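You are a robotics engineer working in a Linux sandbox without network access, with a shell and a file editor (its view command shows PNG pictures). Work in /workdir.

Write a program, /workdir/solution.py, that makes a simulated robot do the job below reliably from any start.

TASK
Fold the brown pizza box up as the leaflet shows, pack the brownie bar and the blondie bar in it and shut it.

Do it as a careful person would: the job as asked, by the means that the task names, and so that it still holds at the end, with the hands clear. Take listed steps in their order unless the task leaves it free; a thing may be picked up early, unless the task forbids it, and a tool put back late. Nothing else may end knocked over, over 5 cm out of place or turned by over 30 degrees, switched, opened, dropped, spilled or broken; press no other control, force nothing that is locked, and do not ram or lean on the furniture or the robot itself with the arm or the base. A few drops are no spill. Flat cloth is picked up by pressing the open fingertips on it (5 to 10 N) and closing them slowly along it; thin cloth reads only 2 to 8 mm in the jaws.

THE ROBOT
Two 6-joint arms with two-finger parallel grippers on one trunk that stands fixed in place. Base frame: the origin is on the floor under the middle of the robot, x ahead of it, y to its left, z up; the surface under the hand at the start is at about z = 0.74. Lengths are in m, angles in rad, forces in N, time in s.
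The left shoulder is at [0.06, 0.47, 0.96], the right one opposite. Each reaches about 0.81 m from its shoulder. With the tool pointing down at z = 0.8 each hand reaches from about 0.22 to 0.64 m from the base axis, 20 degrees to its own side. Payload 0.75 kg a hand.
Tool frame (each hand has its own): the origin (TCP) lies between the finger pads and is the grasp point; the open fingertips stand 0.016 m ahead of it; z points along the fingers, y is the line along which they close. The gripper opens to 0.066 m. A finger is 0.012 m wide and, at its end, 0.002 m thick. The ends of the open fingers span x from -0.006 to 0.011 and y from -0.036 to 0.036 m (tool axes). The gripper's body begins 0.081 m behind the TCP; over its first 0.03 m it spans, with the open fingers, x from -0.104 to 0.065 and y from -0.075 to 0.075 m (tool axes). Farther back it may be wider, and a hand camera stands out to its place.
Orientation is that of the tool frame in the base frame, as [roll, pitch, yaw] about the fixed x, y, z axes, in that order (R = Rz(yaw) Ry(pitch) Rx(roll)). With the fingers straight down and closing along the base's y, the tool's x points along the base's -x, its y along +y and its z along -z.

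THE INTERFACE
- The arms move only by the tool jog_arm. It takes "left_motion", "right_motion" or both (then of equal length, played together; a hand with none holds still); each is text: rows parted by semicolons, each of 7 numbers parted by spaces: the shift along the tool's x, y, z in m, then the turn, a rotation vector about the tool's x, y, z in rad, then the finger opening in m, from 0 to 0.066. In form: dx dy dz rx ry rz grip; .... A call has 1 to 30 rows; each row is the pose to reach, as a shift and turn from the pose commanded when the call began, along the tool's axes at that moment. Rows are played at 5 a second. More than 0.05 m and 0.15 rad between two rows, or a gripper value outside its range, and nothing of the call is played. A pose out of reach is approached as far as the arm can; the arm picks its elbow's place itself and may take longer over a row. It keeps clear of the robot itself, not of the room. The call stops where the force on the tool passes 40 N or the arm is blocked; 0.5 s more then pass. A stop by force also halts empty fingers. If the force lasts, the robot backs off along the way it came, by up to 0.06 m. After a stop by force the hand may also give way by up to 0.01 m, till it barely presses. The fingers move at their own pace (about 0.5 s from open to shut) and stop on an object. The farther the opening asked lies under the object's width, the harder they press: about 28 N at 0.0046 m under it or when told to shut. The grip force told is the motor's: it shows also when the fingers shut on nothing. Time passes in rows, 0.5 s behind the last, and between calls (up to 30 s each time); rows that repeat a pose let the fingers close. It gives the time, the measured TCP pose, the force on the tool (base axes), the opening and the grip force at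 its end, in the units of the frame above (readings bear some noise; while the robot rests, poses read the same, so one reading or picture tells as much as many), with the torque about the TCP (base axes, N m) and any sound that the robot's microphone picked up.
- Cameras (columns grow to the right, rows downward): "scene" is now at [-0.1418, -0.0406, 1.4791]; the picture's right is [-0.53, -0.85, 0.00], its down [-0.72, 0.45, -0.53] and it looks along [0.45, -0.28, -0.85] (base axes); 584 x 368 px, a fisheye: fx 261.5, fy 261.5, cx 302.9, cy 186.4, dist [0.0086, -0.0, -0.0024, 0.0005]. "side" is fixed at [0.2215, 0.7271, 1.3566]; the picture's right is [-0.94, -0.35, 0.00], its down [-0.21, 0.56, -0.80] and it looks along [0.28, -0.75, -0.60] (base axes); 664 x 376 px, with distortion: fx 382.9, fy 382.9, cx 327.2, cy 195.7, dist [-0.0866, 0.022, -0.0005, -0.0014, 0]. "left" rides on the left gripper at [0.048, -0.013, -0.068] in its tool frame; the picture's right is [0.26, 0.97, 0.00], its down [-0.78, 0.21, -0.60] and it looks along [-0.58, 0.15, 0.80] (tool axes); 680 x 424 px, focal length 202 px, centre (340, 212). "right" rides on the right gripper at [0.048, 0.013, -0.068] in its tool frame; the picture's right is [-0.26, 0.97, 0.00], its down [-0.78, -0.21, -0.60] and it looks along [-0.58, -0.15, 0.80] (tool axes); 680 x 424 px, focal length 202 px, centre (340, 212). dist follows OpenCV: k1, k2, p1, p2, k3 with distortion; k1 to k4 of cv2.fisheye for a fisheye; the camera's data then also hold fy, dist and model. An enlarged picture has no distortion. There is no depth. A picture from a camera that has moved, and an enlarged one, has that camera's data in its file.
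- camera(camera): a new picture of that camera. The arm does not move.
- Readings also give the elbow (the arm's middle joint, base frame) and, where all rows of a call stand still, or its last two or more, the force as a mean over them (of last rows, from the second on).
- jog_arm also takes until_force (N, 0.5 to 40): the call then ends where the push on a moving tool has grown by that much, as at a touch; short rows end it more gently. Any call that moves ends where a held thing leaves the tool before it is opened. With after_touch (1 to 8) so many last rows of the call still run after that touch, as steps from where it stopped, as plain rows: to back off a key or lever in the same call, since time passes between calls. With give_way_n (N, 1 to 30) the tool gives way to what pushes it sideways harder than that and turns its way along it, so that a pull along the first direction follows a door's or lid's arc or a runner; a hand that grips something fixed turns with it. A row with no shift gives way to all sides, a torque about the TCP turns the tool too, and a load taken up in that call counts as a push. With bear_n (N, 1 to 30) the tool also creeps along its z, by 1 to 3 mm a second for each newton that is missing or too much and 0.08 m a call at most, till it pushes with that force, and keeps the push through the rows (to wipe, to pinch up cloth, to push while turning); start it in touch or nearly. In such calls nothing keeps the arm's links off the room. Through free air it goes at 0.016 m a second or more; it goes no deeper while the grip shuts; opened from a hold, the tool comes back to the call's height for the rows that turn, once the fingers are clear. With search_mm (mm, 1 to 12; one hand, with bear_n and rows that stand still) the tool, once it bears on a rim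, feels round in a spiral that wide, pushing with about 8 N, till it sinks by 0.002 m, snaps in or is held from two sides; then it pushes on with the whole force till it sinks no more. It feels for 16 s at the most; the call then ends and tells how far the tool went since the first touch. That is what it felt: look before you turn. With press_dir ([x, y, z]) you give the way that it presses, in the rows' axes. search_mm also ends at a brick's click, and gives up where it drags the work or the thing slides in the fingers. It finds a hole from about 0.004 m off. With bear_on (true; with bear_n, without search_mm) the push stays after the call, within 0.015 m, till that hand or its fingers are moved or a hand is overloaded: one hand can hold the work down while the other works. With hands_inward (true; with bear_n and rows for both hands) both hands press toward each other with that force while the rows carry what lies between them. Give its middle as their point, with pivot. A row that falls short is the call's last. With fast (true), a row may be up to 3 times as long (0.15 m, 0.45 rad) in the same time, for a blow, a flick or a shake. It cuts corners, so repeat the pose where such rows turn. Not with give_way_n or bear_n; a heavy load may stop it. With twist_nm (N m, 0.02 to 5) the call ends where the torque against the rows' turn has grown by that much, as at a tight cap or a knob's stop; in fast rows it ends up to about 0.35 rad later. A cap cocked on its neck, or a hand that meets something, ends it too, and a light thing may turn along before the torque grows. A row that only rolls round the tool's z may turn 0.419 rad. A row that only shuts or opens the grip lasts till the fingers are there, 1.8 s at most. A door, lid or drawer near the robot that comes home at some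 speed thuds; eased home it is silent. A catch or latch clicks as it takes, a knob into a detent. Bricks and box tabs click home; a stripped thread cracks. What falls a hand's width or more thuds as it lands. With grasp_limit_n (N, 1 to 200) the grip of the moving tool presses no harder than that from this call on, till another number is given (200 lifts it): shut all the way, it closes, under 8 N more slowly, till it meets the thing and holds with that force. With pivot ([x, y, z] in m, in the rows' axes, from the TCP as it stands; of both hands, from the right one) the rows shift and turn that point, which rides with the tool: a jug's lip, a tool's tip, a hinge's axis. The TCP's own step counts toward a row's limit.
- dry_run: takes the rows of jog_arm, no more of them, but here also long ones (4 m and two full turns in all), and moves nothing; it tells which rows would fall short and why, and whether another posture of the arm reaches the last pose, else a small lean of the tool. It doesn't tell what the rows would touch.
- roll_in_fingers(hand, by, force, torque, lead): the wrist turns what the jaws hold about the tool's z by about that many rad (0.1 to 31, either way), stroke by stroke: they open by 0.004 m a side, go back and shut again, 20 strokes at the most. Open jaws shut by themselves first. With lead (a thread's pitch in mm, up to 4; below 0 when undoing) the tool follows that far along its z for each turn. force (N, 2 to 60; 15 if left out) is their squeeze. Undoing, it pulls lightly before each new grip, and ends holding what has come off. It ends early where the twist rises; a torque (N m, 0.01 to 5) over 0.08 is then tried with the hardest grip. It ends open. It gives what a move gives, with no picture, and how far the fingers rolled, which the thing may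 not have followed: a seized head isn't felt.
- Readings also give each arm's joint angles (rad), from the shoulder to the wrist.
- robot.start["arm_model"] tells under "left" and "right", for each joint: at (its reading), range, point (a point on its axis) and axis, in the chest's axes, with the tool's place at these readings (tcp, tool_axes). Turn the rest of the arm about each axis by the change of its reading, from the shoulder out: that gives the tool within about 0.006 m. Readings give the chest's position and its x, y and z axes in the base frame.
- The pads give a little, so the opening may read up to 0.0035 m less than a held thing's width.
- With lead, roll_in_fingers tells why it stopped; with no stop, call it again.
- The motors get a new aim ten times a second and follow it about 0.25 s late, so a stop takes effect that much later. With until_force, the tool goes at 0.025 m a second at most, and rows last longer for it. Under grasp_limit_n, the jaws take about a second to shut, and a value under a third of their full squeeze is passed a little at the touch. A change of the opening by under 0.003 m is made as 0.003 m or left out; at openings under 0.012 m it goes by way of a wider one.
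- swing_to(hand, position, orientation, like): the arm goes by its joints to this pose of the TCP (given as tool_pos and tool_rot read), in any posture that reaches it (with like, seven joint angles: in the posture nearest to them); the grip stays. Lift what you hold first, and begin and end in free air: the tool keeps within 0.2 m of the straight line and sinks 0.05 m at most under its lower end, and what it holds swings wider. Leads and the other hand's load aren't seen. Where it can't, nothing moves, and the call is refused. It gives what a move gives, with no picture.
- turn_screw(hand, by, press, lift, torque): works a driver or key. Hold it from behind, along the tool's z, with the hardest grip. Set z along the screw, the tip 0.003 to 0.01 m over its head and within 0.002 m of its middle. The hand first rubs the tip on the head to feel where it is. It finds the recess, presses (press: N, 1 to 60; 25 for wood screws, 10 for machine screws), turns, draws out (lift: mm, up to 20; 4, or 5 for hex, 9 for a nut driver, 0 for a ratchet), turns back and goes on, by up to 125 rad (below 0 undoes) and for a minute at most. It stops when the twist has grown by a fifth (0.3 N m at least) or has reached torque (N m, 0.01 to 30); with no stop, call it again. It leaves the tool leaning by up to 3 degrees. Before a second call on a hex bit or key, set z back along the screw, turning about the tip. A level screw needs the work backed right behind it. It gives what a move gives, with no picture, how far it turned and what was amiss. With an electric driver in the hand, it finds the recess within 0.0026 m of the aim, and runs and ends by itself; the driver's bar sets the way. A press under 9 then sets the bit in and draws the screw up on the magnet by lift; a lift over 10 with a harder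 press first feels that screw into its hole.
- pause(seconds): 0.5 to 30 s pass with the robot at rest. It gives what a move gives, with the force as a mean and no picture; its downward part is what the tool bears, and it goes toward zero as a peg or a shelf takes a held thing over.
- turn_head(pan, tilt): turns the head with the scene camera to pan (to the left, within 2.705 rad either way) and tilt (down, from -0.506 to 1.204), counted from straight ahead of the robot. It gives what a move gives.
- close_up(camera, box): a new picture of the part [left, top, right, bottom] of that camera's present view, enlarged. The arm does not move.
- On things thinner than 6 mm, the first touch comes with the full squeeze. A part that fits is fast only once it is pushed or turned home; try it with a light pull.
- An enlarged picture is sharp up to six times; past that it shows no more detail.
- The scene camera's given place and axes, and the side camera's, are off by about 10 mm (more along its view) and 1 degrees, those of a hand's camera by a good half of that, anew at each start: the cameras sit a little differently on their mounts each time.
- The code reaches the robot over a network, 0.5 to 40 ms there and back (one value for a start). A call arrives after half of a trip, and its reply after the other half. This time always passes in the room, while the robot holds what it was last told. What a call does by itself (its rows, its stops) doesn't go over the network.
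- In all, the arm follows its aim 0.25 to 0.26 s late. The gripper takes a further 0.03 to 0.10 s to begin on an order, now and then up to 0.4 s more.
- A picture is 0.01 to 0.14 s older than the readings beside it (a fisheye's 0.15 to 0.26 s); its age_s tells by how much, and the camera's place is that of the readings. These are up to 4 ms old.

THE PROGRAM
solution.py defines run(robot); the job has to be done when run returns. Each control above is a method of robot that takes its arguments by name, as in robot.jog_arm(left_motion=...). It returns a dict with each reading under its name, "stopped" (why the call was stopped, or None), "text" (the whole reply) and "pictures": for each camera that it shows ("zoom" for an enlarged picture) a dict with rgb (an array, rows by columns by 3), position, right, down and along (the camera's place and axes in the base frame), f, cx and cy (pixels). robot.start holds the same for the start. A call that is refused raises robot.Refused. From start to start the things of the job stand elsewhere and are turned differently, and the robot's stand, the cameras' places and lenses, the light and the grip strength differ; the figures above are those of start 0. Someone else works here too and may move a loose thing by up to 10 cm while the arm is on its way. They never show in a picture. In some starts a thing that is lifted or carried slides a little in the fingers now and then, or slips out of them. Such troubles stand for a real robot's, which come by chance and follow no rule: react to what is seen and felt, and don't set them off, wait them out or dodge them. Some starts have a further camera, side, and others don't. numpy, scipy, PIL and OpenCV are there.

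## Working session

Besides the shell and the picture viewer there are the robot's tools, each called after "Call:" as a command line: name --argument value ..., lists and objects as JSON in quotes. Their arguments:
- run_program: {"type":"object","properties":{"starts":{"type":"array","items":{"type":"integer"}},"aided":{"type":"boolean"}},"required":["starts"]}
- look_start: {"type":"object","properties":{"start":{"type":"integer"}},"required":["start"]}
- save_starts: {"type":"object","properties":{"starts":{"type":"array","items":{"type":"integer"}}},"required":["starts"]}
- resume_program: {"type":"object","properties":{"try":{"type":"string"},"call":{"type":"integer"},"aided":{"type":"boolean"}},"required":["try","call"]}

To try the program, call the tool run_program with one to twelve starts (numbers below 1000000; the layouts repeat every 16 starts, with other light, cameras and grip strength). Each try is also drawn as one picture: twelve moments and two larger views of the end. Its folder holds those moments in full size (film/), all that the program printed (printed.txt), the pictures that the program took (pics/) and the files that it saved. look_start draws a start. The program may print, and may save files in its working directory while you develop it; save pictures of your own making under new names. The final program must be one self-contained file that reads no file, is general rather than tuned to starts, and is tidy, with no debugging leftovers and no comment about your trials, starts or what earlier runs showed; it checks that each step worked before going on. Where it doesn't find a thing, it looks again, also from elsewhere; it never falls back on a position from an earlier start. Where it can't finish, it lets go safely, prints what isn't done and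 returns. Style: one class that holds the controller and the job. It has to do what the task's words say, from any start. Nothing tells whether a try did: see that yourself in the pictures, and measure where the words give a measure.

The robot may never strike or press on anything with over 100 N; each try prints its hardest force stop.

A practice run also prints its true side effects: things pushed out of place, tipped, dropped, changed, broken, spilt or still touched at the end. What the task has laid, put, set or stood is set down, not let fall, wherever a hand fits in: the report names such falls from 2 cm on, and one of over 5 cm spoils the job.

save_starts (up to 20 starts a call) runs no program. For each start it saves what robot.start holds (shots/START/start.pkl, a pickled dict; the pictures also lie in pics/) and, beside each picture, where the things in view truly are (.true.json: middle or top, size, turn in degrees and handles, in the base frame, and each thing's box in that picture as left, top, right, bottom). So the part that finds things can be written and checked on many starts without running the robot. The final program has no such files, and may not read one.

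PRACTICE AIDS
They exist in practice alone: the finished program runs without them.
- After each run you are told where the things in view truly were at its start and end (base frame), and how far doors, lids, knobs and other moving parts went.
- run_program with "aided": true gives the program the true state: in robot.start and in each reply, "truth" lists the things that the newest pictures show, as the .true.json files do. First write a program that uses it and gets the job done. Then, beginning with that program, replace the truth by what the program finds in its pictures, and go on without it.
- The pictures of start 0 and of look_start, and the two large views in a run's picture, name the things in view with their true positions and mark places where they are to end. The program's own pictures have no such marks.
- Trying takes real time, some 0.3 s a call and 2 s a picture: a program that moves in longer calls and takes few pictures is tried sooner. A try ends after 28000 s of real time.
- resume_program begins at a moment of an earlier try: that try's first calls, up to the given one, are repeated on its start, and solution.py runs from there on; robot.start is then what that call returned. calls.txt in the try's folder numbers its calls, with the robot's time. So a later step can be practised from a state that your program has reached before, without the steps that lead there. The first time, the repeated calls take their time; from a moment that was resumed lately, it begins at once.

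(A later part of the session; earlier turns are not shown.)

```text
truly, parts that move: brown pizza box left side turns from 90 (shut) to 0 (open) degrees: 0 at the start, 0 to 144.1 on the way, 89.3 at the end; brown pizza box left back ear turns from 90 (shut) to 0 (open) degrees: 0 at the start, -13 to 149.2 on the way, 89.8 at the end; brown pizza box back wall turns from 90 (shut) to 0 (open) degrees: -0 at the start, -0.9 to 90.5 on the way, 90.3 at the end; brown pizza box left front ear turns from 90 (shut) to 0 (open) degrees: -0 at the start, -13 to 135.2 on the way, 89.6 at the end; brown pizza box front wall turns from 90 (shut) to 0 (open) degrees: -0 at the start, -0.2 to 93.2 on the way, 89.5 at the end; brown pizza box wall top turns from 90 (shut) to 0 (open) degrees: -0 at the start, -0 to 90.8 on the way, 85.8 at the end; brown pizza box right side turns from 90 (shut) to 0 (open) degrees: 0 at the start, 0 to 145.7 on the way, 89.3 at the end; brown pizza box right back ear turns from 90 (shut) to 0 (open) degrees: 0 at the start, -17.6 to 152.1 on the way, 89.8 at the end

start 163: the program ran to its end; ended at 1021 s after 505 calls; force stops 0; side effects: none; picture: runs/087_start163/film.png
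truly, at the start (base frame, m): brown pizza box middle [0.314, 0.155, 0.741], turned 40.0 degrees; brownie bar middle [0.482, -0.091, 0.75], turned 43.0 degrees; brown pizza box inside top [0.313, 0.156, 0.742], turned 40.0 degrees; blondie bar middle [0.623, -0.091, 0.75], turned 31.0 degrees; brown pizza box back wall middle [0.236, 0.248, 0.741], turned to -0.0 degrees (shut 90.0, open 0.0); brown pizza box right side middle [0.404, 0.23, 0.741], turned to 0.0 degrees (shut 90.0, open 0.0); brown pizza box left side middle [0.224, 0.08, 0.741], turned to 0.0 degrees (shut 90.0, open 0.0); brown pizza box front wall middle [0.392, 0.063, 0.741], turned to -0.0 degrees (shut 90.0, open 0.0); brown pizza box right back ear middle [0.326, 0.322, 0.741], turned to 0.0 degrees (shut 90.0, open 0.0); brown pizza box wall top middle [0.41, 0.041, 0.741], turned to -0.0 degrees (shut 90.0, open 0.0); brown pizza box left back ear middle [0.147, 0.172, 0.741], turned to 0.0 degrees (shut 90.0, open 0.0); brown pizza box right front ear middle [0.481, 0.137, 0.741], turned to -0.0 degrees (shut 90.0, open 0.0); brown pizza box left front ear middle [0.303, -0.013, 0.741], turned to -0.0 degrees (shut 90.0, open 0.0); brown pizza box inner wall middle [0.428, 0.02, 0.741], turned to -0.0 degrees (shut 90.0, open 0.0); brown pizza box lid middle [0.161, 0.337, 0.741], turned to 0.0 degrees (shut 90.0, open 0.0); brown pizza box right lid wing middle [0.242, 0.41, 0.741], turned to 0.0 degrees (shut 90.0, open 0.0)
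truly, at the end (base frame, m): brown pizza box middle [0.403, -0.033, 0.741], turned 11.0 degrees; brownie bar middle [0.4, 0.005, 0.752], turned 11.0 degrees; brown pizza box inside top [0.403, -0.032, 0.742], turned 11.0 degrees; blondie bar middle [0.417, -0.063, 0.752], turned 11.0 degrees; brown pizza box wall top middle [0.42, -0.124, 0.793], turned to 88.7 degrees (shut 90.0, open 0.0); brown pizza box left front ear middle [0.359, -0.135, 0.767], turned to 89.6 degrees (shut 90.0, open 0.0); brown pizza box front wall middle [0.421, -0.126, 0.767], turned to 89.5 degrees (shut 90.0, open 0.0); brown pizza box lid flap middle [0.419, -0.119, 0.77], turned to 89.9 degrees (shut 90.0, open 0.0); brown pizza box inner wall middle [0.42, -0.121, 0.768], turned to 90.5 degrees (shut 90.0, open 0.0); leaflet middle [0.552, 0.503, 0.873], turned -55.0 degrees; brown pizza box right front ear middle [0.481, -0.112, 0.767], turned to 89.6 degrees (shut 90.0, open 0.0); brown pizza box left lid wing middle [0.317, -0.049, 0.772], turned to 91.1 degrees (shut 90.0, open 0.0); brown pizza box left side middle [0.313, -0.05, 0.767], turned to 89.2 degrees (shut 90.0, open 0.0); brown pizza box back wall middle [0.385, 0.06, 0.767], turned to 90.0 degrees (shut 90.0, open 0.0); brown pizza box lid middle [0.402, -0.029, 0.792], turned to 90.4 degrees (shut 90.0, open 0.0); brown pizza box left back ear middle [0.323, 0.046, 0.767], turned to 89.6 degrees (shut 90.0, open 0.0)
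truly, parts that move: brown pizza box back wall turns from 90 (shut) to 0 (open) degrees: -0 at the start, -1.8 to 90.5 on the way, 90 at the end; brown pizza box right side turns from 90 (shut) to 0 (open) degrees: 0 at the start, 0 to 142.6 on the way, 89.5 at the end; brown pizza box left side turns from 90 (shut) to 0 (open) degrees: 0 at the start, 0 to 141.9 on the way, 89.2 at the end; brown pizza box front wall turns from 90 (shut) to 0 (open) degrees: -0 at the start, -0.2 to 90.5 on the way, 89.5 at the end; brown pizza box right back ear turns from 90 (shut) to 0 (open) degrees: 0 at the start, -9.9 to 153 on the way, 89.6 at the end; brown pizza box wall top turns from 90 (shut) to 0 (open) degrees: -0 at the start, -0.6 to 90.4 on the way, 88.7 at the end; brown pizza box left back ear turns from 90 (shut) to 0 (open) degrees: 0 at the start, -8.5 to 148.8 on the way, 89.6 at the end; brown pizza box right front ear turns from 90 (shut) to 0 (open) degrees: -0 at the start, -10 to 134.1 on the way, 89.6 at the end

start 164: the program ran to its end; ended at 813 s after 384 calls; force stops 0; side effects: none; picture: runs/087_start164/film.png
truly, at the start (base frame, m): brown pizza box middle [0.343, -0.025, 0.741], turned -17.0 degrees; brownie bar middle [0.293, -0.313, 0.75], turned 20.0 degrees; brown pizza box inside top [0.343, -0.024, 0.742], turned -17.0 degrees; blondie bar middle [0.483, -0.318, 0.75], turned -19.0 degrees; brown pizza box left side middle [0.231, 0.009, 0.741], turned to 0.0 degrees (shut 90.0, open 0.0); brown pizza box front wall middle [0.308, -0.14, 0.741], turned to -0.0 degrees (shut 90.0, open 0.0); brown pizza box left front ear middle [0.196, -0.107, 0.741], turned to -0.0 degrees (shut 90.0, open 0.0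); brown pizza box back wall middle [0.378, 0.091, 0.741], turned to -0.0 degrees (shut 90.0, open 0.0); brown pizza box left back ear middle [0.266, 0.124, 0.741], turned to 0.0 degrees (shut 90.0, open 0.0); brown pizza box wall top middle [0.3, -0.168, 0.741], turned to -0.0 degrees (shut 90.0, open 0.0); brown pizza box right side middle [0.455, -0.059, 0.741], turned to 0.0 degrees (shut 90.0, open 0.0); brown pizza box inner wall middle [0.291, -0.194, 0.741], turned to -0.0 degrees (shut 90.0, open 0.0); brown pizza box right front ear middle [0.419, -0.175, 0.741], turned to -0.0 degrees (shut 90.0, open 0.0); brown pizza box right back ear middle [0.489, 0.056, 0.741], turned to 0.0 degrees (shut 90.0, open 0.0); brown pizza box lid middle [0.412, 0.203, 0.741], turned to 0.0 degrees (shut 90.0, open 0.0); brown pizza box left lid wing middle [0.309, 0.238, 0.741], turned to 0.0 degrees (shut 90.0, open 0.0)
truly, at the end (base frame, m): brown pizza box middle [0.414, -0.038, 0.741], turned 9.0 degrees; brownie bar middle [0.414, 0.002, 0.752], turned 10.0 degrees; brown pizza box inside top [0.413, -0.037, 0.742], turned 9.0 degrees; blondie bar middle [0.42, -0.07, 0.752], turned 10.0 degrees; brown pizza box left front ear middle [0.367, -0.139, 0.767], turned to 89.6 degrees (shut 90.0, open 0.0); brown pizza box wall top middle [0.428, -0.129, 0.793], turned to 86.8 degrees (shut 90.0, open 0.0); brown pizza box front wall middle [0.429, -0.132, 0.767], turned to 89.5 degrees (shut 90.0, open 0.0); brown pizza box inner wall middle [0.428, -0.126, 0.768], turned to 92.4 degrees (shut 90.0, open 0.0); brown pizza box lid flap middle [0.427, -0.124, 0.766], turned to 87.5 degrees (shut 90.0, open 0.0); brown pizza box right front ear middle [0.489, -0.119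, 0.767], turned to 89.6 degrees (shut 90.0, open 0.0); brown pizza box left lid wing middle [0.328, -0.05, 0.77], turned to 91.5 degrees (shut 90.0, open 0.0); brown pizza box left side middle [0.323, -0.052, 0.767], turned to 89.4 degrees (shut 90.0, open 0.0); brown pizza box back wall middle [0.399, 0.056, 0.767], turned to 89.0 degrees (shut 90.0, open 0.0); brown pizza box left back ear middle [0.336, 0.043, 0.767], turned to 89.5 degrees (shut 90.0, open 0.0); brown pizza box lid middle [0.413, -0.033, 0.79], turned to 92.6 degrees (shut 90.0, open 0.0); brown pizza box right back ear middle [0.462, 0.063, 0.767], turned to 89.5 degrees (shut 90.0, open 0.0)
truly, parts that move: brown pizza box left side turns from 90 (shut) to 0 (open) degrees: 0 at the start, 0 to 144.1 on the way, 89.4 at the end; brown pizza box front wall turns from 90 (shut) to 0 (open) degrees: -0 at the start, -0.2 to 90.5 on the way, 89.5 at the end; brown pizza box left front ear turns from 90 (shut) to 0 (open) degrees: -0 at the start, -11.8 to 134.5 on the way, 89.6 at the end; brown pizza box back wall turns from 90 (shut) to 0 (open) degrees: -0 at the start, -0.2 to 90.5 on the way, 89 at the end; brown pizza box left back ear turns from 90 (shut) to 0 (open) degrees: 0 at the start, -11.9 to 149.7 on the way, 89.5 at the end; brown pizza box wall top turns from 90 (shut) to 0 (open) degrees: -0 at the start, -0 to 90.5 on the way, 86.8 at the end; brown pizza box right side turns from 90 (shut) to 0 (open) degrees: 0 at the start, 0 to 143.4 on the way, 89.5 at the end; brown pizza box inner wall turns from 90 (shut) to 0 (open) degrees: -0 at the start, -0 to 134.3 on the way, 92.4 at the end

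start 165: the program ran to its end; ended at 845 s after 406 calls; force stops 0; side effects: none; picture: runs/087_start165/film.png
truly, at the start (base frame, m): brown pizza box middle [0.396, -0.021, 0.741], turned -16.0 degrees; brownie bar middle [0.284, -0.301, 0.75], turned 9.0 degrees; brown pizza box inside top [0.397, -0.02, 0.742], turned -16.0 degrees; blondie bar middle [0.453, -0.312, 0.75], turned 29.0 degrees; brown pizza box left side middle [0.284, 0.011, 0.741], turned to 0.0 degrees (shut 90.0, open 0.0); brown pizza box left back ear middle [0.317, 0.127, 0.741], turned to 0.0 degrees (shut 90.0, open 0.0); brown pizza box left front ear middle [0.251, -0.106, 0.741], turned to -0.0 degrees (shut 90.0, open 0.0); brown pizza box inner wall middle [0.348, -0.191, 0.741], turned to -0.0 degrees (shut 90.0, open 0.0); brown pizza box back wall middle [0.429, 0.095, 0.741], turned to -0.0 degrees (shut 90.0, open 0.0); brown pizza box front wall middle [0.363, -0.137, 0.741], turned to -0.0 degrees (shut 90.0, open 0.0); brown pizza box wall top middle [0.355, -0.164, 0.741], turned to -0.0 degrees (shut 90.0, open 0.0); brown pizza box right front ear middle [0.475, -0.17, 0.741], turned to -0.0 degrees (shut 90.0, open 0.0); brown pizza box left lid wing middle [0.358, 0.241, 0.741], turned to 0.0 degrees (shut 90.0, open 0.0); brown pizza box right side middle [0.509, -0.053, 0.741], turned to 0.0 degrees (shut 90.0, open 0.0); brown pizza box lid middle [0.461, 0.208, 0.741], turned to 0.0 degrees (shut 90.0, open 0.0); brown pizza box right back ear middle [0.541, 0.063, 0.741], turned to 0.0 degrees (shut 90.0, open 0.0)
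truly, at the end (base frame, m): brown pizza box middle [0.409, -0.042, 0.741], turned 11.0 degrees; brownie bar middle [0.401, 0.0, 0.752], turned -169.0 degrees; brown pizza box inside top [0.409, -0.041, 0.742], turned 11.0 degrees; blondie bar middle [0.415, -0.072, 0.752], turned 11.0 degrees; brown pizza box left front ear middle [0.366, -0.144, 0.767], turned to 89.6 degrees (shut 90.0, open 0.0); brown pizza box wall top middle [0.427, -0.133, 0.793], turned to 86.0 degrees (shut 90.0, open 0.0); brown pizza box front wall middle [0.427, -0.135, 0.767], turned to 89.5 degrees (shut 90.0, open 0.0); brown pizza box inner wall middle [0.426, -0.13, 0.768], turned to 93.2 degrees (shut 90.0, open 0.0); brown pizza box lid flap middle [0.426, -0.128, 0.768], turned to 89.2 degrees (shut 90.0, open 0.0); brown pizza box right front ear middle [0.487, -0.121, 0.767], turned to 89.6 degrees (shut 90.0, open 0.0); brown pizza box left lid wing middle [0.324, -0.058, 0.771], turned to 91.0 degrees (shut 90.0, open 0.0); brown pizza box left side middle [0.319, -0.059, 0.767], turned to 89.2 degrees (shut 90.0, open 0.0); brown pizza box lid middle [0.408, -0.038, 0.792], turned to 91.0 degrees (shut 90.0, open 0.0); brown pizza box back wall middle [0.391, 0.051, 0.767], turned to 89.8 degrees (shut 90.0, open 0.0); brown pizza box left back ear middle [0.329, 0.037, 0.767], turned to 89.6 degrees (shut 90.0, open 0.0); brown pizza box right back ear middle [0.454, 0.061, 0.767], turned to 89.6 degrees (shut 90.0, open 0.0)
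truly, parts that move: brown pizza box left side turns from 90 (shut) to 0 (open) degrees: 0 at the start, 0 to 139.8 on the way, 89.2 at the end; brown pizza box left back ear turns from 90 (shut) to 0 (open) degrees: 0 at the start, -2.9 to 148.7 on the way, 89.6 at the end; brown pizza box left front ear turns from 90 (shut) to 0 (open) degrees: -0 at the start, -2.6 to 135 on the way, 89.6 at the end; brown pizza box inner wall turns from 90 (shut) to 0 (open) degrees: -0 at the start, -0 to 132.3 on the way, 93.2 at the end; brown pizza box back wall turns from 90 (shut) to 0 (open) degrees: -0 at the start, -1.4 to 90.5 on the way, 89.8 at the end; brown pizza box front wall turns from 90 (shut) to 0 (open) degrees: -0 at the start, -0.1 to 90.5 on the way, 89.5 at the end; brown pizza box wall top turns from 90 (shut) to 0 (open) degrees: -0 at the start, -0 to 91.4 on the way, 86 at the end; brown pizza box right front ear turns from 90 (shut) to 0 (open) degrees: -0 at the start, -10.4 to 135.3 on the way, 89.6 at the end

start 166: the program ran to its end; ended at 829 s after 393 calls; force stops 0; side effects: none; picture: runs/087_start166/film.png
truly, at the start (base frame, m): brown pizza box middle [0.323, 0.017, 0.741], turned -20.0 degrees; brownie bar middle [0.306, -0.319, 0.75], turned 12.0 degrees; brown pizza box inside top [0.324, 0.019, 0.742], turned -20.0 degrees; blondie bar middle [0.463, -0.345, 0.75], turned 21.0 degrees; brown pizza box left side middle [0.213, 0.058, 0.741], turned to 0.0 degrees (shut 90.0, open 0.0); brown pizza box back wall middle [0.365, 0.131, 0.741], turned to -0.0 degrees (shut 90.0, open 0.0); brown pizza box left back ear middle [0.255, 0.171, 0.741], turned to 0.0 degrees (shut 90.0, open 0.0);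 brown pizza box front wall middle [0.281, -0.096, 0.741], turned to -0.0 degrees (shut 90.0, open 0.0); brown pizza box left front ear middle [0.172, -0.056, 0.741], turned to -0.0 degrees (shut 90.0, open 0.0); brown pizza box right side middle [0.433, -0.023, 0.741], turned to 0.0 degrees (shut 90.0, open 0.0); brown pizza box wall top middle [0.271, -0.122, 0.741], turned to -0.0 degrees (shut 90.0, open 0.0); brown pizza box right front ear middle [0.39, -0.137, 0.741], turned to -0.0 degrees (shut 90.0, open 0.0); brown pizza box inner wall middle [0.262, -0.149, 0.741], turned to -0.0 degrees (shut 90.0, open 0.0); brown pizza box right back ear middle [0.474, 0.089, 0.741], turned to 0.0 degrees (shut 90.0, open 0.0); brown pizza box lid middle [0.406, 0.24, 0.741], turned to 0.0 degrees (shut 90.0, open 0.0); brown pizza box left lid wing middle [0.306, 0.282, 0.741], turned to 0.0 degrees (shut 90.0, open 0.0)
truly, at the end (base frame, m): brown pizza box middle [0.404, -0.048, 0.741], turned 10.0 degrees; brownie bar middle [0.402, -0.006, 0.752], turned 9.0 degrees; brown pizza box inside top [0.404, -0.047, 0.742], turned 10.0 degrees; blondie bar middle [0.415, -0.076, 0.752], turned 10.0 degrees; brown pizza box left front ear middle [0.358, -0.15, 0.767], turned to 89.6 degrees (shut 90.0, open 0.0); brown pizza box wall top middle [0.419, -0.14, 0.793], turned to 86.3 degrees (shut 90.0, open 0.0); brown pizza box front wall middle [0.42, -0.142, 0.767], turned to 89.5 degrees (shut 90.0, open 0.0); brown pizza box lid flap middle [0.418, -0.134, 0.771], turned to 87.5 degrees (shut 90.0, open 0.0); brown pizza box inner wall middle [0.419, -0.137, 0.768], turned to 92.9 degrees (shut 90.0, open 0.0); brown pizza box right front ear middle [0.481, -0.129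, 0.767], turned to 89.6 degrees (shut 90.0, open 0.0); brown pizza box left lid wing middle [0.318, -0.061, 0.772], turned to 91.0 degrees (shut 90.0, open 0.0); brown pizza box left side middle [0.314, -0.064, 0.767], turned to 89.6 degrees (shut 90.0, open 0.0); brown pizza box back wall middle [0.388, 0.046, 0.767], turned to 87.7 degrees (shut 90.0, open 0.0); brown pizza box lid middle [0.403, -0.043, 0.793], turned to 92.3 degrees (shut 90.0, open 0.0); brown pizza box left back ear middle [0.326, 0.032, 0.767], turned to 89.5 degrees (shut 90.0, open 0.0); brown pizza box right back ear middle [0.451, 0.053, 0.767], turned to 89.5 degrees (shut 90.0, open 0.0)
truly, parts that move: brown pizza box left side turns from 90 (shut) to 0 (open) degrees: 0 at the start, 0 to 142.8 on the way, 89.6 at the end; brown pizza box back wall turns from 90 (shut) to 0 (open) degrees: -0 at the start, -0.9 to 90.5 on the way, 87.7 at the end; brown pizza box left back ear turns from 90 (shut) to 0 (open) degrees: 0 at the start, -10.2 to 149.4 on the way, 89.5 at the end; brown pizza box front wall turns from 90 (shut) to 0 (open) degrees: -0 at the start, -0.2 to 94.6 on the way, 89.5 at the end; brown pizza box left front ear turns from 90 (shut) to 0 (open) degrees: -0 at the start, -10.3 to 134.8 on the way, 89.6 at the end; brown pizza box right side turns from 90 (shut) to 0 (open) degrees: 0 at the start, 0 to 144.5 on the way, 89.4 at the end; brown pizza box wall top turns from 90 (shut) to 0 (open) degrees: -0 at the start, -0 to 91.4 on the way, 86.3 at the end; brown pizza box right front ear turns from 90 (shut) to 0 (open) degrees: -0 at the start, -13.8 to 135.1 on the way, 89.6 at the end

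start 167: the program ran to its end; ended at 861 s after 411 calls; force stops 0; side effects: none; picture: runs/087_start167/film.png
truly, at the start (base frame, m): brown pizza box middle [0.388, 0.051, 0.741], turned 32.0 degrees; brownie bar middle [0.291, -0.314, 0.75], turned 18.0 degrees; brown pizza box inside top [0.388, 0.052, 0.742], turned 32.0 degrees; blondie bar middle [0.513, -0.29, 0.75], turned 16.0 degrees; brown pizza box back wall middle [0.324, 0.153, 0.741], turned to -0.0 degrees (shut 90.0, open 0.0); brown pizza box left side middle [0.29, -0.012, 0.741], turned to 0.0 degrees (shut 90.0, open 0.0); brown pizza box left back ear middle [0.225, 0.09, 0.741], turned to 0.0 degrees (shut 90.0, open 0.0); brown pizza box right side middle [0.487, 0.114, 0.741], turned to 0.0 degrees (shut 90.0, open 0.0); brown pizza box front wall middle [0.453, -0.051, 0.741], turned to -0.0 degrees (shut 90.0, open 0.0); brown pizza box right back ear middle [0.422, 0.215, 0.741], turned to 0.0 degrees (shut 90.0, open 0.0); brown pizza box left front ear middle [0.355, -0.114, 0.741], turned to -0.0 degrees (shut 90.0, open 0.0); brown pizza box wall top middle [0.468, -0.075, 0.741], turned to -0.0 degrees (shut 90.0, open 0.0); brown pizza box lid middle [0.261, 0.252, 0.741], turned to 0.0 degrees (shut 90.0, open 0.0); brown pizza box right front ear middle [0.552, 0.011, 0.741], turned to -0.0 degrees (shut 90.0, open 0.0); brown pizza box inner wall middle [0.483, -0.098, 0.741], turned to -0.0 degrees (shut 90.0, open 0.0); brown pizza box left lid wing middle [0.167, 0.197, 0.741], turned to 0.0 degrees (shut 90.0, open 0.0)
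truly, at the end (base frame, m): brown pizza box middle [0.409, -0.038, 0.741], turned 10.0 degrees; brownie bar middle [0.405, 0.003, 0.752], turned 11.0 degrees; brown pizza box inside top [0.409, -0.037, 0.742], turned 10.0 degrees; blondie bar middle [0.415, -0.064, 0.752], turned 10.0 degrees; brown pizza box left front ear middle [0.365, -0.14, 0.767], turned to 89.6 degrees (shut 90.0, open 0.0); brown pizza box wall top middle [0.426, -0.129, 0.793], turned to 85.8 degrees (shut 90.0, open 0.0); brown pizza box front wall middle [0.426, -0.131, 0.767], turned to 89.5 degrees (shut 90.0, open 0.0); brown pizza box inner wall middle [0.425, -0.126, 0.768], turned to 93.4 degrees (shut 90.0, open 0.0); brown pizza box lid flap middle [0.425, -0.124, 0.767], turned to 89.0 degrees (shut 90.0, open 0.0); brown pizza box right front ear middle [0.487, -0.118, 0.767], turned to 89.6 degrees (shut 90.0, open 0.0); brown pizza box left lid wing middle [0.324, -0.053, 0.77], turned to 91.4 degrees (shut 90.0, open 0.0); brown pizza box left side middle [0.319, -0.054, 0.767], turned to 89.3 degrees (shut 90.0, open 0.0); brown pizza box back wall middle [0.393, 0.055, 0.767], turned to 90.0 degrees (shut 90.0, open 0.0); brown pizza box left back ear middle [0.33, 0.042, 0.767], turned to 89.6 degrees (shut 90.0, open 0.0); brown pizza box lid middle [0.409, -0.035, 0.791], turned to 91.2 degrees (shut 90.0, open 0.0); brown pizza box right back ear middle [0.455, 0.064, 0.767], turned to 89.6 degrees (shut 90.0, open 0.0)
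truly, parts that move: brown pizza box back wall turns from 90 (shut) to 0 (open) degrees: -0 at the start, -0.8 to 90.5 on the way, 90 at the end; brown pizza box left side turns from 90 (shut) to 0 (open) degrees: 0 at the start, 0 to 143.6 on the way, 89.3 at the end; brown pizza box left back ear turns from 90 (shut) to 0 (open) degrees: 0 at the start, -11 to 149.3 on the way, 89.6 at the end; brown pizza box right side turns from 90 (shut) to 0 (open) degrees: 0 at the start, 0 to 144.8 on the way, 89.3 at the end; brown pizza box front wall turns from 90 (shut) to 0 (open) degrees: -0 at the start, -0.2 to 91.7 on the way, 89.5 at the end; brown pizza box right back ear turns from 90 (shut) to 0 (open) degrees: 0 at the start, -14.5 to 152.4 on the way, 89.6 at the end; brown pizza box left front ear turns from 90 (shut) to 0 (open) degrees: -0 at the start, -10.8 to 135 on the way, 89.6 at the end; brown pizza box wall top turns from 90 (shut) to 0 (open) degrees: -0 at the start, -0 to 90.6 on the way, 85.8 at the end

start 168: the program ran to its end; ended at 834 s after 399 calls; force stops 0; side effects: none; picture: runs/087_start168/film.png
truly, at the start (base frame, m): brown pizza box middle [0.431, 0.024, 0.741], turned 6.0 degrees; brownie bar middle [0.35, -0.322, 0.75], turned 3.0 degrees; brown pizza box inside top [0.431, 0.025, 0.742], turned 6.0 degrees; blondie bar middle [0.568, -0.339, 0.75], turned 27.0 degrees; brown pizza box left side middle [0.314, 0.012, 0.741], turned to 0.0 degrees (shut 90.0, open 0.0); brown pizza box left back ear middle [0.303, 0.132, 0.741], turned to 0.0 degrees (shut 90.0, open 0.0); brown pizza box left front ear middle [0.327, -0.109, 0.741], turned to -0.0 degrees (shut 90.0, open 0.0); brown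 pizza box back wall middle [0.419, 0.144, 0.741], turned to -0.0 degrees (shut 90.0, open 0.0); brown pizza box front wall middle [0.443, -0.096, 0.741], turned to -0.0 degrees (shut 90.0, open 0.0); brown pizza box wall top middle [0.445, -0.125, 0.741], turned to -0.0 degrees (shut 90.0, open 0.0); brown pizza box inner wall middle [0.448, -0.153, 0.741], turned to -0.0 degrees (shut 90.0, open 0.0); brown pizza box left lid wing middle [0.3, 0.254, 0.741], turned to 0.0 degrees (shut 90.0, open 0.0); brown pizza box right side middle [0.548, 0.035, 0.741], turned to 0.0 degrees (shut 90.0, open 0.0); brown pizza box lid middle [0.408, 0.26, 0.741], turned to 0.0 degrees (shut 90.0, open 0.0); brown pizza box right back ear middle [0.536, 0.154, 0.741], turned to 0.0 degrees (shut 90.0, open 0.0); brown pizza box right front ear middle [0.559, -0.086, 0.741], turned to -0.0 degrees (shut 90.0, open 0.0)
truly, at the end (base frame, m): brown pizza box middle [0.418, -0.043, 0.741], turned 10.0 degrees; brownie bar middle [0.422, 0.002, 0.752], turned 10.0 degrees; brown pizza box inside top [0.418, -0.042, 0.742], turned 10.0 degrees; blondie bar middle [0.428, -0.071, 0.752], turned 10.0 degrees; brown pizza box left front ear middle [0.373, -0.145, 0.767], turned to 89.6 degrees (shut 90.0, open 0.0); brown pizza box wall top middle [0.434, -0.134, 0.793], turned to 86.2 degrees (shut 90.0, open 0.0); brown pizza box front wall middle [0.434, -0.137, 0.767], turned to 89.5 degrees (shut 90.0, open 0.0); brown pizza box lid flap middle [0.433, -0.129, 0.77], turned to 90.2 degrees (shut 90.0, open 0.0); brown pizza box inner wall middle [0.433, -0.131, 0.768], turned to 93.0 degrees (shut 90.0, open 0.0); brown pizza box left lid wing middle [0.332, -0.059, 0.772],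 turned to 90.4 degrees (shut 90.0, open 0.0); brown pizza box right front ear middle [0.495, -0.123, 0.767], turned to 89.6 degrees (shut 90.0, open 0.0); brown pizza box left side middle [0.328, -0.059, 0.767], turned to 89.6 degrees (shut 90.0, open 0.0); brown pizza box lid middle [0.417, -0.04, 0.792], turned to 90.0 degrees (shut 90.0, open 0.0); brown pizza box back wall middle [0.401, 0.05, 0.767], turned to 90.3 degrees (shut 90.0, open 0.0); brown pizza box left back ear middle [0.339, 0.037, 0.767], turned to 89.8 degrees (shut 90.0, open 0.0); brown pizza box right lid wing middle [0.503, -0.029, 0.772], turned to 91.4 degrees (shut 90.0, open 0.0)
truly, parts that move: brown pizza box left side turns from 90 (shut) to 0 (open) degrees: 0 at the start, 0 to 142.4 on the way, 89.6 at the end; brown pizza box left back ear turns from 90 (shut) to 0 (open) degrees: 0 at the start, -9.5 to 148.6 on the way, 89.8 at the end; brown pizza box left front ear turns from 90 (shut) to 0 (open) degrees: -0 at the start, -9.5 to 134.1 on the way, 89.6 at the end; brown pizza box back wall turns from 90 (shut) to 0 (open) degrees: -0 at the start, -1.3 to 90.5 on the way, 90.3 at the end; brown pizza box front wall turns from 90 (shut) to 0 (open) degrees: -0 at the start, -0.2 to 90.5 on the way, 89.5 at the end; brown pizza box wall top turns from 90 (shut) to 0 (open) degrees: -0 at the start, -0 to 92.1 on the way, 86.2 at the end; brown pizza box inner wall turns from 90 (shut) to 0 (open) degrees: -0 at the start, -0 to 128.4 on the way, 93 at the end; brown pizza box left lid wing turns from 90 (shut) to 0 (open) degrees: 0 at the start, 0 to 151.6 on the way, 90.4 at the end

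start 169: the program ran to its end; ended at 903 s after 437 calls; force stops 0; side effects: none; picture: runs/087_start169/film.png
truly, at the start (base frame, m): brown pizza box middle [0.344, 0.151, 0.741], turned 25.0 degrees; brownie bar middle [0.497, -0.1, 0.75], turned 44.0 degrees; brown pizza box inside top [0.343, 0.152, 0.742], turned 25.0 degrees; blondie bar middle [0.635, 0.196, 0.75], turned 5.0 degrees; brown pizza box back wall middle [0.292, 0.26, 0.741], turned to -0.0 degrees (shut 90.0, open 0.0); brown pizza box right back ear middle [0.398, 0.309, 0.741], turned to 0.0 degrees (shut 90.0, open 0.0); brown pizza box right side middle [0.45, 0.201, 0.741], turned to 0.0 degrees (shut 90.0, open 0.0); brown pizza box lid middle [0.243, 0.366, 0.741], turned to 0.0 degrees (shut 90.0, open 0.0); brown pizza box left back ear middle [0.187, 0.21, 0.741], turned to 0.0 degrees (shut 90.0, open 0.0); brown pizza box right lid wing middle [0.339, 0.416, 0.741], turned to 0.0 degrees (shut 90.0, open 0.0); brown pizza box left side middle [0.238, 0.101, 0.741], turned to 0.0 degrees (shut 90.0, open 0.0); brown pizza box left lid wing middle [0.143, 0.324, 0.741], turned to 0.0 degrees (shut 90.0, open 0.0); brown pizza box front wall middle [0.395, 0.042, 0.741], turned to -0.0 degrees (shut 90.0, open 0.0); brown pizza box right front ear middle [0.501, 0.091, 0.741], turned to -0.0 degrees (shut 90.0, open 0.0); brown pizza box wall top middle [0.407, 0.016, 0.741], turned to -0.0 degrees (shut 90.0, open 0.0); brown pizza box lid flap middle [0.195, 0.468, 0.741], turned to 0.0 degrees (shut 90.0, open 0.0)
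truly, at the end (base frame, m): brown pizza box middle [0.408, -0.034, 0.741], turned 9.0 degrees; brownie bar middle [0.414, -0.062, 0.752], turned 8.0 degrees; brown pizza box inside top [0.408, -0.032, 0.742], turned 9.0 degrees; blondie bar middle [0.404, 0.004, 0.752], turned 9.0 degrees; brown pizza box wall top middle [0.422, -0.125, 0.793], turned to 86.9 degrees (shut 90.0, open 0.0); brown pizza box left front ear middle [0.361, -0.134, 0.767], turned to 89.6 degrees (shut 90.0, open 0.0); leaflet middle [0.412, 0.591, 0.873], turned -46.0 degrees; brown pizza box front wall middle [0.422, -0.127, 0.767], turned to 89.5 degrees (shut 90.0, open 0.0); brown pizza box lid flap middle [0.421, -0.119, 0.772], turned to 87.9 degrees (shut 90.0, open 0.0); brown pizza box inner wall middle [0.422, -0.122, 0.768], turned to 92.3 degrees (shut 90.0, open 0.0); brown pizza box right front ear middle [0.483, -0.115, 0.767], turned to 89.6 degrees (shut 90.0, open 0.0); brown pizza box back wall middle [0.394, 0.061, 0.767], turned to 87.7 degrees (shut 90.0, open 0.0); brown pizza box left lid wing middle [0.322, -0.045, 0.773], turned to 91.8 degrees (shut 90.0, open 0.0); brown pizza box left back ear middle [0.331, 0.048, 0.767], turned to 89.5 degrees (shut 90.0, open 0.0); brown pizza box left side middle [0.318, -0.047, 0.767], turned to 89.3 degrees (shut 90.0, open 0.0); brown pizza box right back ear middle [0.457, 0.067, 0.767], turned to 89.5 degrees (shut 90.0, open 0.0)
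truly, parts that move: brown pizza box back wall turns from 90 (shut) to 0 (open) degrees: -0 at the start, -0.4 to 90.5 on the way, 87.7 at the end; brown pizza box right back ear turns from 90 (shut) to 0 (open) degrees: 0 at the start, -6.8 to 152.8 on the way, 89.5 at the end; brown pizza box right side turns from 90 (shut) to 0 (open) degrees: 0 at the start, 0 to 141.1 on the way, 89.3 at the end; brown pizza box lid turns from 90 (shut) to 0 (open) degrees: 0 at the start, -9.1 to 91.9 on the way, 91.9 at the end; brown pizza box left back ear turns from 90 (shut) to 0 (open) degrees: 0 at the start, -8.8 to 149.1 on the way, 89.5 at the end; brown pizza box right lid wing turns from 90 (shut) to 0 (open) degrees: 0 at the start, 0 to 151.8 on the way, 90.6 at the end; brown pizza box left side turns from 90 (shut) to 0 (open) degrees: 0 at the start, 0 to 142 on the way, 89.3 at the end; brown pizza box left lid wing turns from 90 (shut) to 0 (open) degrees: 0 at the start, 0 to 153.8 on the way, 91.8 at the end

start 170: the program ran to its end; ended at 809 s after 384 calls; force stops 0; side effects: none; picture: runs/087_start170/film.png
truly, at the start (base frame, m): brown pizza box middle [0.317, -0.01, 0.741], turned 7.0 degrees; brownie bar middle [0.31, -0.298, 0.75], turned 15.0 degrees; brown pizza box inside top [0.317, -0.009, 0.742], turned 7.0 degrees; blondie bar middle [0.525, -0.291, 0.75], turned -6.0 degrees; brown pizza box left side middle [0.201, -0.024, 0.741], turned to 0.0 degrees (shut 90.0, open 0.0); brown pizza box front wall middle [0.332, -0.13, 0.741], turned to -0.0 degrees (shut 90.0, open 0.0); brown pizza box back wall middle [0.303, 0.11, 0.741], turned to -0.0 degrees (shut 90.0, open 0.0); brown pizza box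 left front ear middle [0.216, -0.145, 0.741], turned to -0.0 degrees (shut 90.0, open 0.0); brown pizza box left back ear middle [0.187, 0.095, 0.741], turned to 0.0 degrees (shut 90.0, open 0.0); brown pizza box right side middle [0.433, 0.004, 0.741], turned to 0.0 degrees (shut 90.0, open 0.0); brown pizza box wall top middle [0.335, -0.158, 0.741], turned to -0.0 degrees (shut 90.0, open 0.0); brown pizza box inner wall middle [0.339, -0.186, 0.741], turned to -0.0 degrees (shut 90.0, open 0.0); brown pizza box right front ear middle [0.448, -0.116, 0.741], turned to -0.0 degrees (shut 90.0, open 0.0); brown pizza box right back ear middle [0.419, 0.123, 0.741], turned to 0.0 degrees (shut 90.0, open 0.0); brown pizza box lid middle [0.289, 0.226, 0.741], turned to 0.0 degrees (shut 90.0, open 0.0); brown pizza box left lid wing middle [0.18, 0.217, 0.741], turned to 0.0 degrees (shut 90.0, open 0.0)
truly, at the end (base frame, m): brown pizza box middle [0.404, -0.037, 0.741], turned 9.0 degrees; brownie bar middle [0.403, 0.006, 0.752], turned 8.0 degrees; brown pizza box inside top [0.404, -0.036, 0.742], turned 9.0 degrees; blondie bar middle [0.415, -0.07, 0.752], turned 11.0 degrees; brown pizza box left front ear middle [0.357, -0.138, 0.767], turned to 89.6 degrees (shut 90.0, open 0.0); brown pizza box wall top middle [0.418, -0.128, 0.793], turned to 86.4 degrees (shut 90.0, open 0.0); brown pizza box front wall middle [0.419, -0.131, 0.767], turned to 89.5 degrees (shut 90.0, open 0.0); brown pizza box lid flap middle [0.418, -0.123, 0.769], turned to 90.1 degrees (shut 90.0, open 0.0); brown pizza box inner wall middle [0.418, -0.125, 0.768], turned to 92.8 degrees (shut 90.0, open 0.0); brown pizza box right front ear middle [0.48, -0.118, 0.767], turned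 to 89.6 degrees (shut 90.0, open 0.0); brown pizza box left lid wing middle [0.318, -0.051, 0.771], turned to 91.2 degrees (shut 90.0, open 0.0); brown pizza box left side middle [0.314, -0.051, 0.767], turned to 89.2 degrees (shut 90.0, open 0.0); brown pizza box back wall middle [0.389, 0.056, 0.767], turned to 90.3 degrees (shut 90.0, open 0.0); brown pizza box lid middle [0.403, -0.034, 0.792], turned to 90.2 degrees (shut 90.0, open 0.0); brown pizza box left back ear middle [0.327, 0.044, 0.767], turned to 89.8 degrees (shut 90.0, open 0.0); brown pizza box right back ear middle [0.452, 0.064, 0.767], turned to 89.8 degrees (shut 90.0, open 0.0)
truly, parts that move: brown pizza box left side turns from 90 (shut) to 0 (open) degrees: 0 at the start, 0 to 142 on the way, 89.2 at the end; brown pizza box front wall turns from 90 (shut) to 0 (open) degrees: -0 at the start, -0.2 to 94.7 on the way, 89.5 at the end; brown pizza box back wall turns from 90 (shut) to 0 (open) degrees: -0 at the start, -0.7 to 90.5 on the way, 90.3 at the end; brown pizza box left front ear turns from 90 (shut) to 0 (open) degrees: -0 at the start, -4.5 to 134.1 on the way, 89.6 at the end; brown pizza box left back ear turns from 90 (shut) to 0 (open) degrees: 0 at the start, -5.2 to 149 on the way, 89.8 at the end; brown pizza box right side turns from 90 (shut) to 0 (open) degrees: 0 at the start, 0 to 143.2 on the way, 89.2 at the end; brown pizza box wall top turns from 90 (shut) to 0 (open) degrees: -0 at the start, -0 to 89.1 on the way, 86.4 at the end; brown pizza box inner wall turns from 90 (shut) to 0 (open) degrees: -0 at the start, -0 to 125.6 on the way, 92.8 at the end

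start 171: the program ran to its end; ended at 849 s after 403 calls; force stops 0; side effects: none; picture: runs/087_start171/film.png
truly, at the start (base frame, m): brown pizza box middle [0.37, 0.022, 0.741], turned -6.0 degrees; brownie bar middle [0.351, -0.347, 0.75], turned -5.0 degrees; brown pizza box inside top [0.37, 0.023, 0.742], turned -6.0 degrees; blondie bar middle [0.547, -0.322, 0.75], turned 31.0 degrees; brown pizza box left side middle [0.253, 0.035, 0.741], turned to 0.0 degrees (shut 90.0, open 0.0); brown pizza box left front ear middle [0.241, -0.086, 0.741], turned to -0.0 degrees (shut 90.0, open 0.0); brown pizza box front wall middle [0.357, -0.098, 0.741], turned to -0.0 degrees (shut 90.0, open 0.0); brown pizza box wall top middle [0.354, -0.126, 0.741], turned to -0.0 degrees (shut 90.0, open 0.0); brown pizza box inner wall middle [0.351, -0.154, 0.741], turned to -0.0 degrees (shut 90.0, open 0.0); brown pizza box left back ear middle [0.267, 0.154, 0.741], turned to 0.0 degrees (shut 90.0, open 0.0); brown pizza box back wall middle [0.383, 0.142, 0.741], turned to -0.0 degrees (shut 90.0, open 0.0); brown pizza box right side middle [0.486, 0.009, 0.741], turned to 0.0 degrees (shut 90.0, open 0.0); brown pizza box right front ear middle [0.473, -0.111, 0.741], turned to -0.0 degrees (shut 90.0, open 0.0); brown pizza box right back ear middle [0.499, 0.129, 0.741], turned to 0.0 degrees (shut 90.0, open 0.0); brown pizza box left lid wing middle [0.288, 0.274, 0.741], turned to 0.0 degrees (shut 90.0, open 0.0); brown pizza box lid middle [0.395, 0.258, 0.741], turned to 0.0 degrees (shut 90.0, open 0.0)
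truly, at the end (base frame, m): brown pizza box middle [0.405, -0.04, 0.741], turned 10.0 degrees; brownie bar middle [0.402, 0.005, 0.752], turned 10.0 degrees; brown pizza box inside top [0.405, -0.039, 0.742], turned 10.0 degrees; blondie bar middle [0.414, -0.069, 0.752], turned 11.0 degrees; brown pizza box left front ear middle [0.361, -0.142, 0.767], turned to 89.6 degrees (shut 90.0, open 0.0); brown pizza box wall top middle [0.422, -0.131, 0.793], turned to 86.9 degrees (shut 90.0, open 0.0); brown pizza box front wall middle [0.422, -0.133, 0.767], turned to 89.5 degrees (shut 90.0, open 0.0); brown pizza box inner wall middle [0.421, -0.128, 0.768], turned to 92.3 degrees (shut 90.0, open 0.0); brown pizza box lid flap middle [0.421, -0.126, 0.769], turned to 89.6 degrees (shut 90.0, open 0.0); brown pizza box right front ear middle [0.483, -0.12, 0.767], turned to 89.6 degrees (shut 90.0, open 0.0); brown pizza box left lid wing middle [0.32, -0.056, 0.771], turned to 90.9 degrees (shut 90.0, open 0.0); brown pizza box left side middle [0.315, -0.056, 0.767], turned to 89.3 degrees (shut 90.0, open 0.0); brown pizza box lid middle [0.405, -0.036, 0.792], turned to 90.6 degrees (shut 90.0, open 0.0); brown pizza box back wall middle [0.388, 0.053, 0.767], turned to 90.1 degrees (shut 90.0, open 0.0); brown pizza box left back ear middle [0.326, 0.04, 0.767], turned to 89.7 degrees (shut 90.0, open 0.0); brown pizza box right back ear middle [0.451, 0.062, 0.767], turned to 89.6 degrees (shut 90.0, open 0.0)
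truly, parts that move: brown pizza box left side turns from 90 (shut) to 0 (open) degrees: 0 at the start, 0 to 143.1 on the way, 89.3 at the end; brown pizza box left front ear turns from 90 (shut) to 0 (open) degrees: -0 at the start, -10.9 to 134.3 on the way, 89.6 at the end; brown pizza box front wall turns from 90 (shut) to 0 (open) degrees: -0 at the start, -0.1 to 90.5 on the way, 89.5 at the end; brown pizza box wall top turns from 90 (shut) to 0 (open) degrees: -0 at the start, -0 to 89.9 on the way, 86.9 at the end; brown pizza box inner wall turns from 90 (shut) to 0 (open) degrees: -0 at the start, -0.1 to 131.8 on the way, 92.3 at the end; brown pizza box left back ear turns from 90 (shut) to 0 (open) degrees: 0 at the start, -10.9 to 149.2 on the way, 89.7 at the end; brown pizza box back wall turns from 90 (shut) to 0 (open) degrees: -0 at the start, -0.8 to 90.5 on the way, 90.1 at the end; brown pizza box right side turns from 90 (shut) to 0 (open) degrees: 0 at the start, 0 to 143.6 on the way, 89.2 at the end
```

```bash
cd /workdir
cmp solution.py final_v3.py && echo same; for d in runs/087_*; do echo ${d#runs/} printed:$(wc -c < $d/printed.txt) calls:$(wc -l < $d/calls.txt) cams:$(grep -c camera $d/calls.txt) heads:$(grep -c turn_head $d/calls.txt) $(ls $d/pics | sed 's/.*_//; s/\..*//' | sort | uniq -c | tr -s ' \n' ' '); done; ls runs/087_start163/film; cat tile.py
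```

```text
same
087_start160 printed:0 calls:381 cams:72 heads:6 72 left 64 right 14 scene 2 side 98 zoom
087_start161 printed:0 calls:386 cams:72 heads:6 72 left 64 right 14 scene 2 side 98 zoom
087_start162 printed:0 calls:386 cams:72 heads:6 72 left 64 right 14 scene 2 side 98 zoom
087_start163 printed:0 calls:505 cams:99 heads:6 84 left 106 right 14 scene 2 side 112 zoom
087_start164 printed:0 calls:384 cams:72 heads:6 72 left 64 right 14 scene 2 side 98 zoom
087_start165 printed:0 calls:406 cams:77 heads:7 76 left 68 right 16 scene 2 side 102 zoom
087_start166 printed:0 calls:393 cams:73 heads:6 72 left 66 right 14 scene 2 side 100 zoom
087_start167 printed:0 calls:411 cams:77 heads:6 82 left 64 right 14 scene 2 side 108 zoom
087_start168 printed:0 calls:399 cams:76 heads:6 76 left 68 right 14 scene 2 side 102 zoom
087_start169 printed:0 calls:437 cams:88 heads:6 92 left 76 right 14 scene 2 side 102 zoom
087_start170 printed:0 calls:384 cams:72 heads:6 72 left 64 right 14 scene 2 side 98 zoom
087_start171 printed:0 calls:403 cams:77 heads:7 76 left 68 right 16 scene 2 side 102 zoom
00_0s.png
01_29s.png
02_74s.png
03_106s.png
04_180s.png
05_255s.png
06_404s.png
07_564s.png
08_702s.png
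09_835s.png
10_909s.png
11_1021s.png
import sys,cv2,numpy as np,os
def tile(files,out='tmp/a.png',cols=3,w=640,h=None):
    ims=[]
    for f in files:
        im=cv2.imread(f) if isinstance(f,str) else f
        hh=h or int(w*0.62)
        k=min(w/im.shape[1],hh/im.shape[0])
        im=cv2.resize(im,None,fx=k,fy=k,interpolation=cv2.INTER_AREA if k<1 else cv2.INTER_CUBIC)
        c=np.zeros((hh,w,3),np.uint8); c[:min(hh,im.shape[0]),:min(w,im.shape[1])]=im[:hh,:w]
        if isinstance(f,str): cv2.putText(c,os.path.basename(f)[:-4],(4,16),0,.55,(0,0,255),2)
        ims.append(c)
    while len(ims)%cols: ims.append(ims[0]*0)
    cv2.imwrite(out,np.vstack([np.hstack(ims[i:i+cols]) for i in range(0,len(ims),cols)]))
if __name__=='__main__':
    tile(sys.argv[3:],cols=int(sys.argv[1]),w=int(sys.argv[2]))
```

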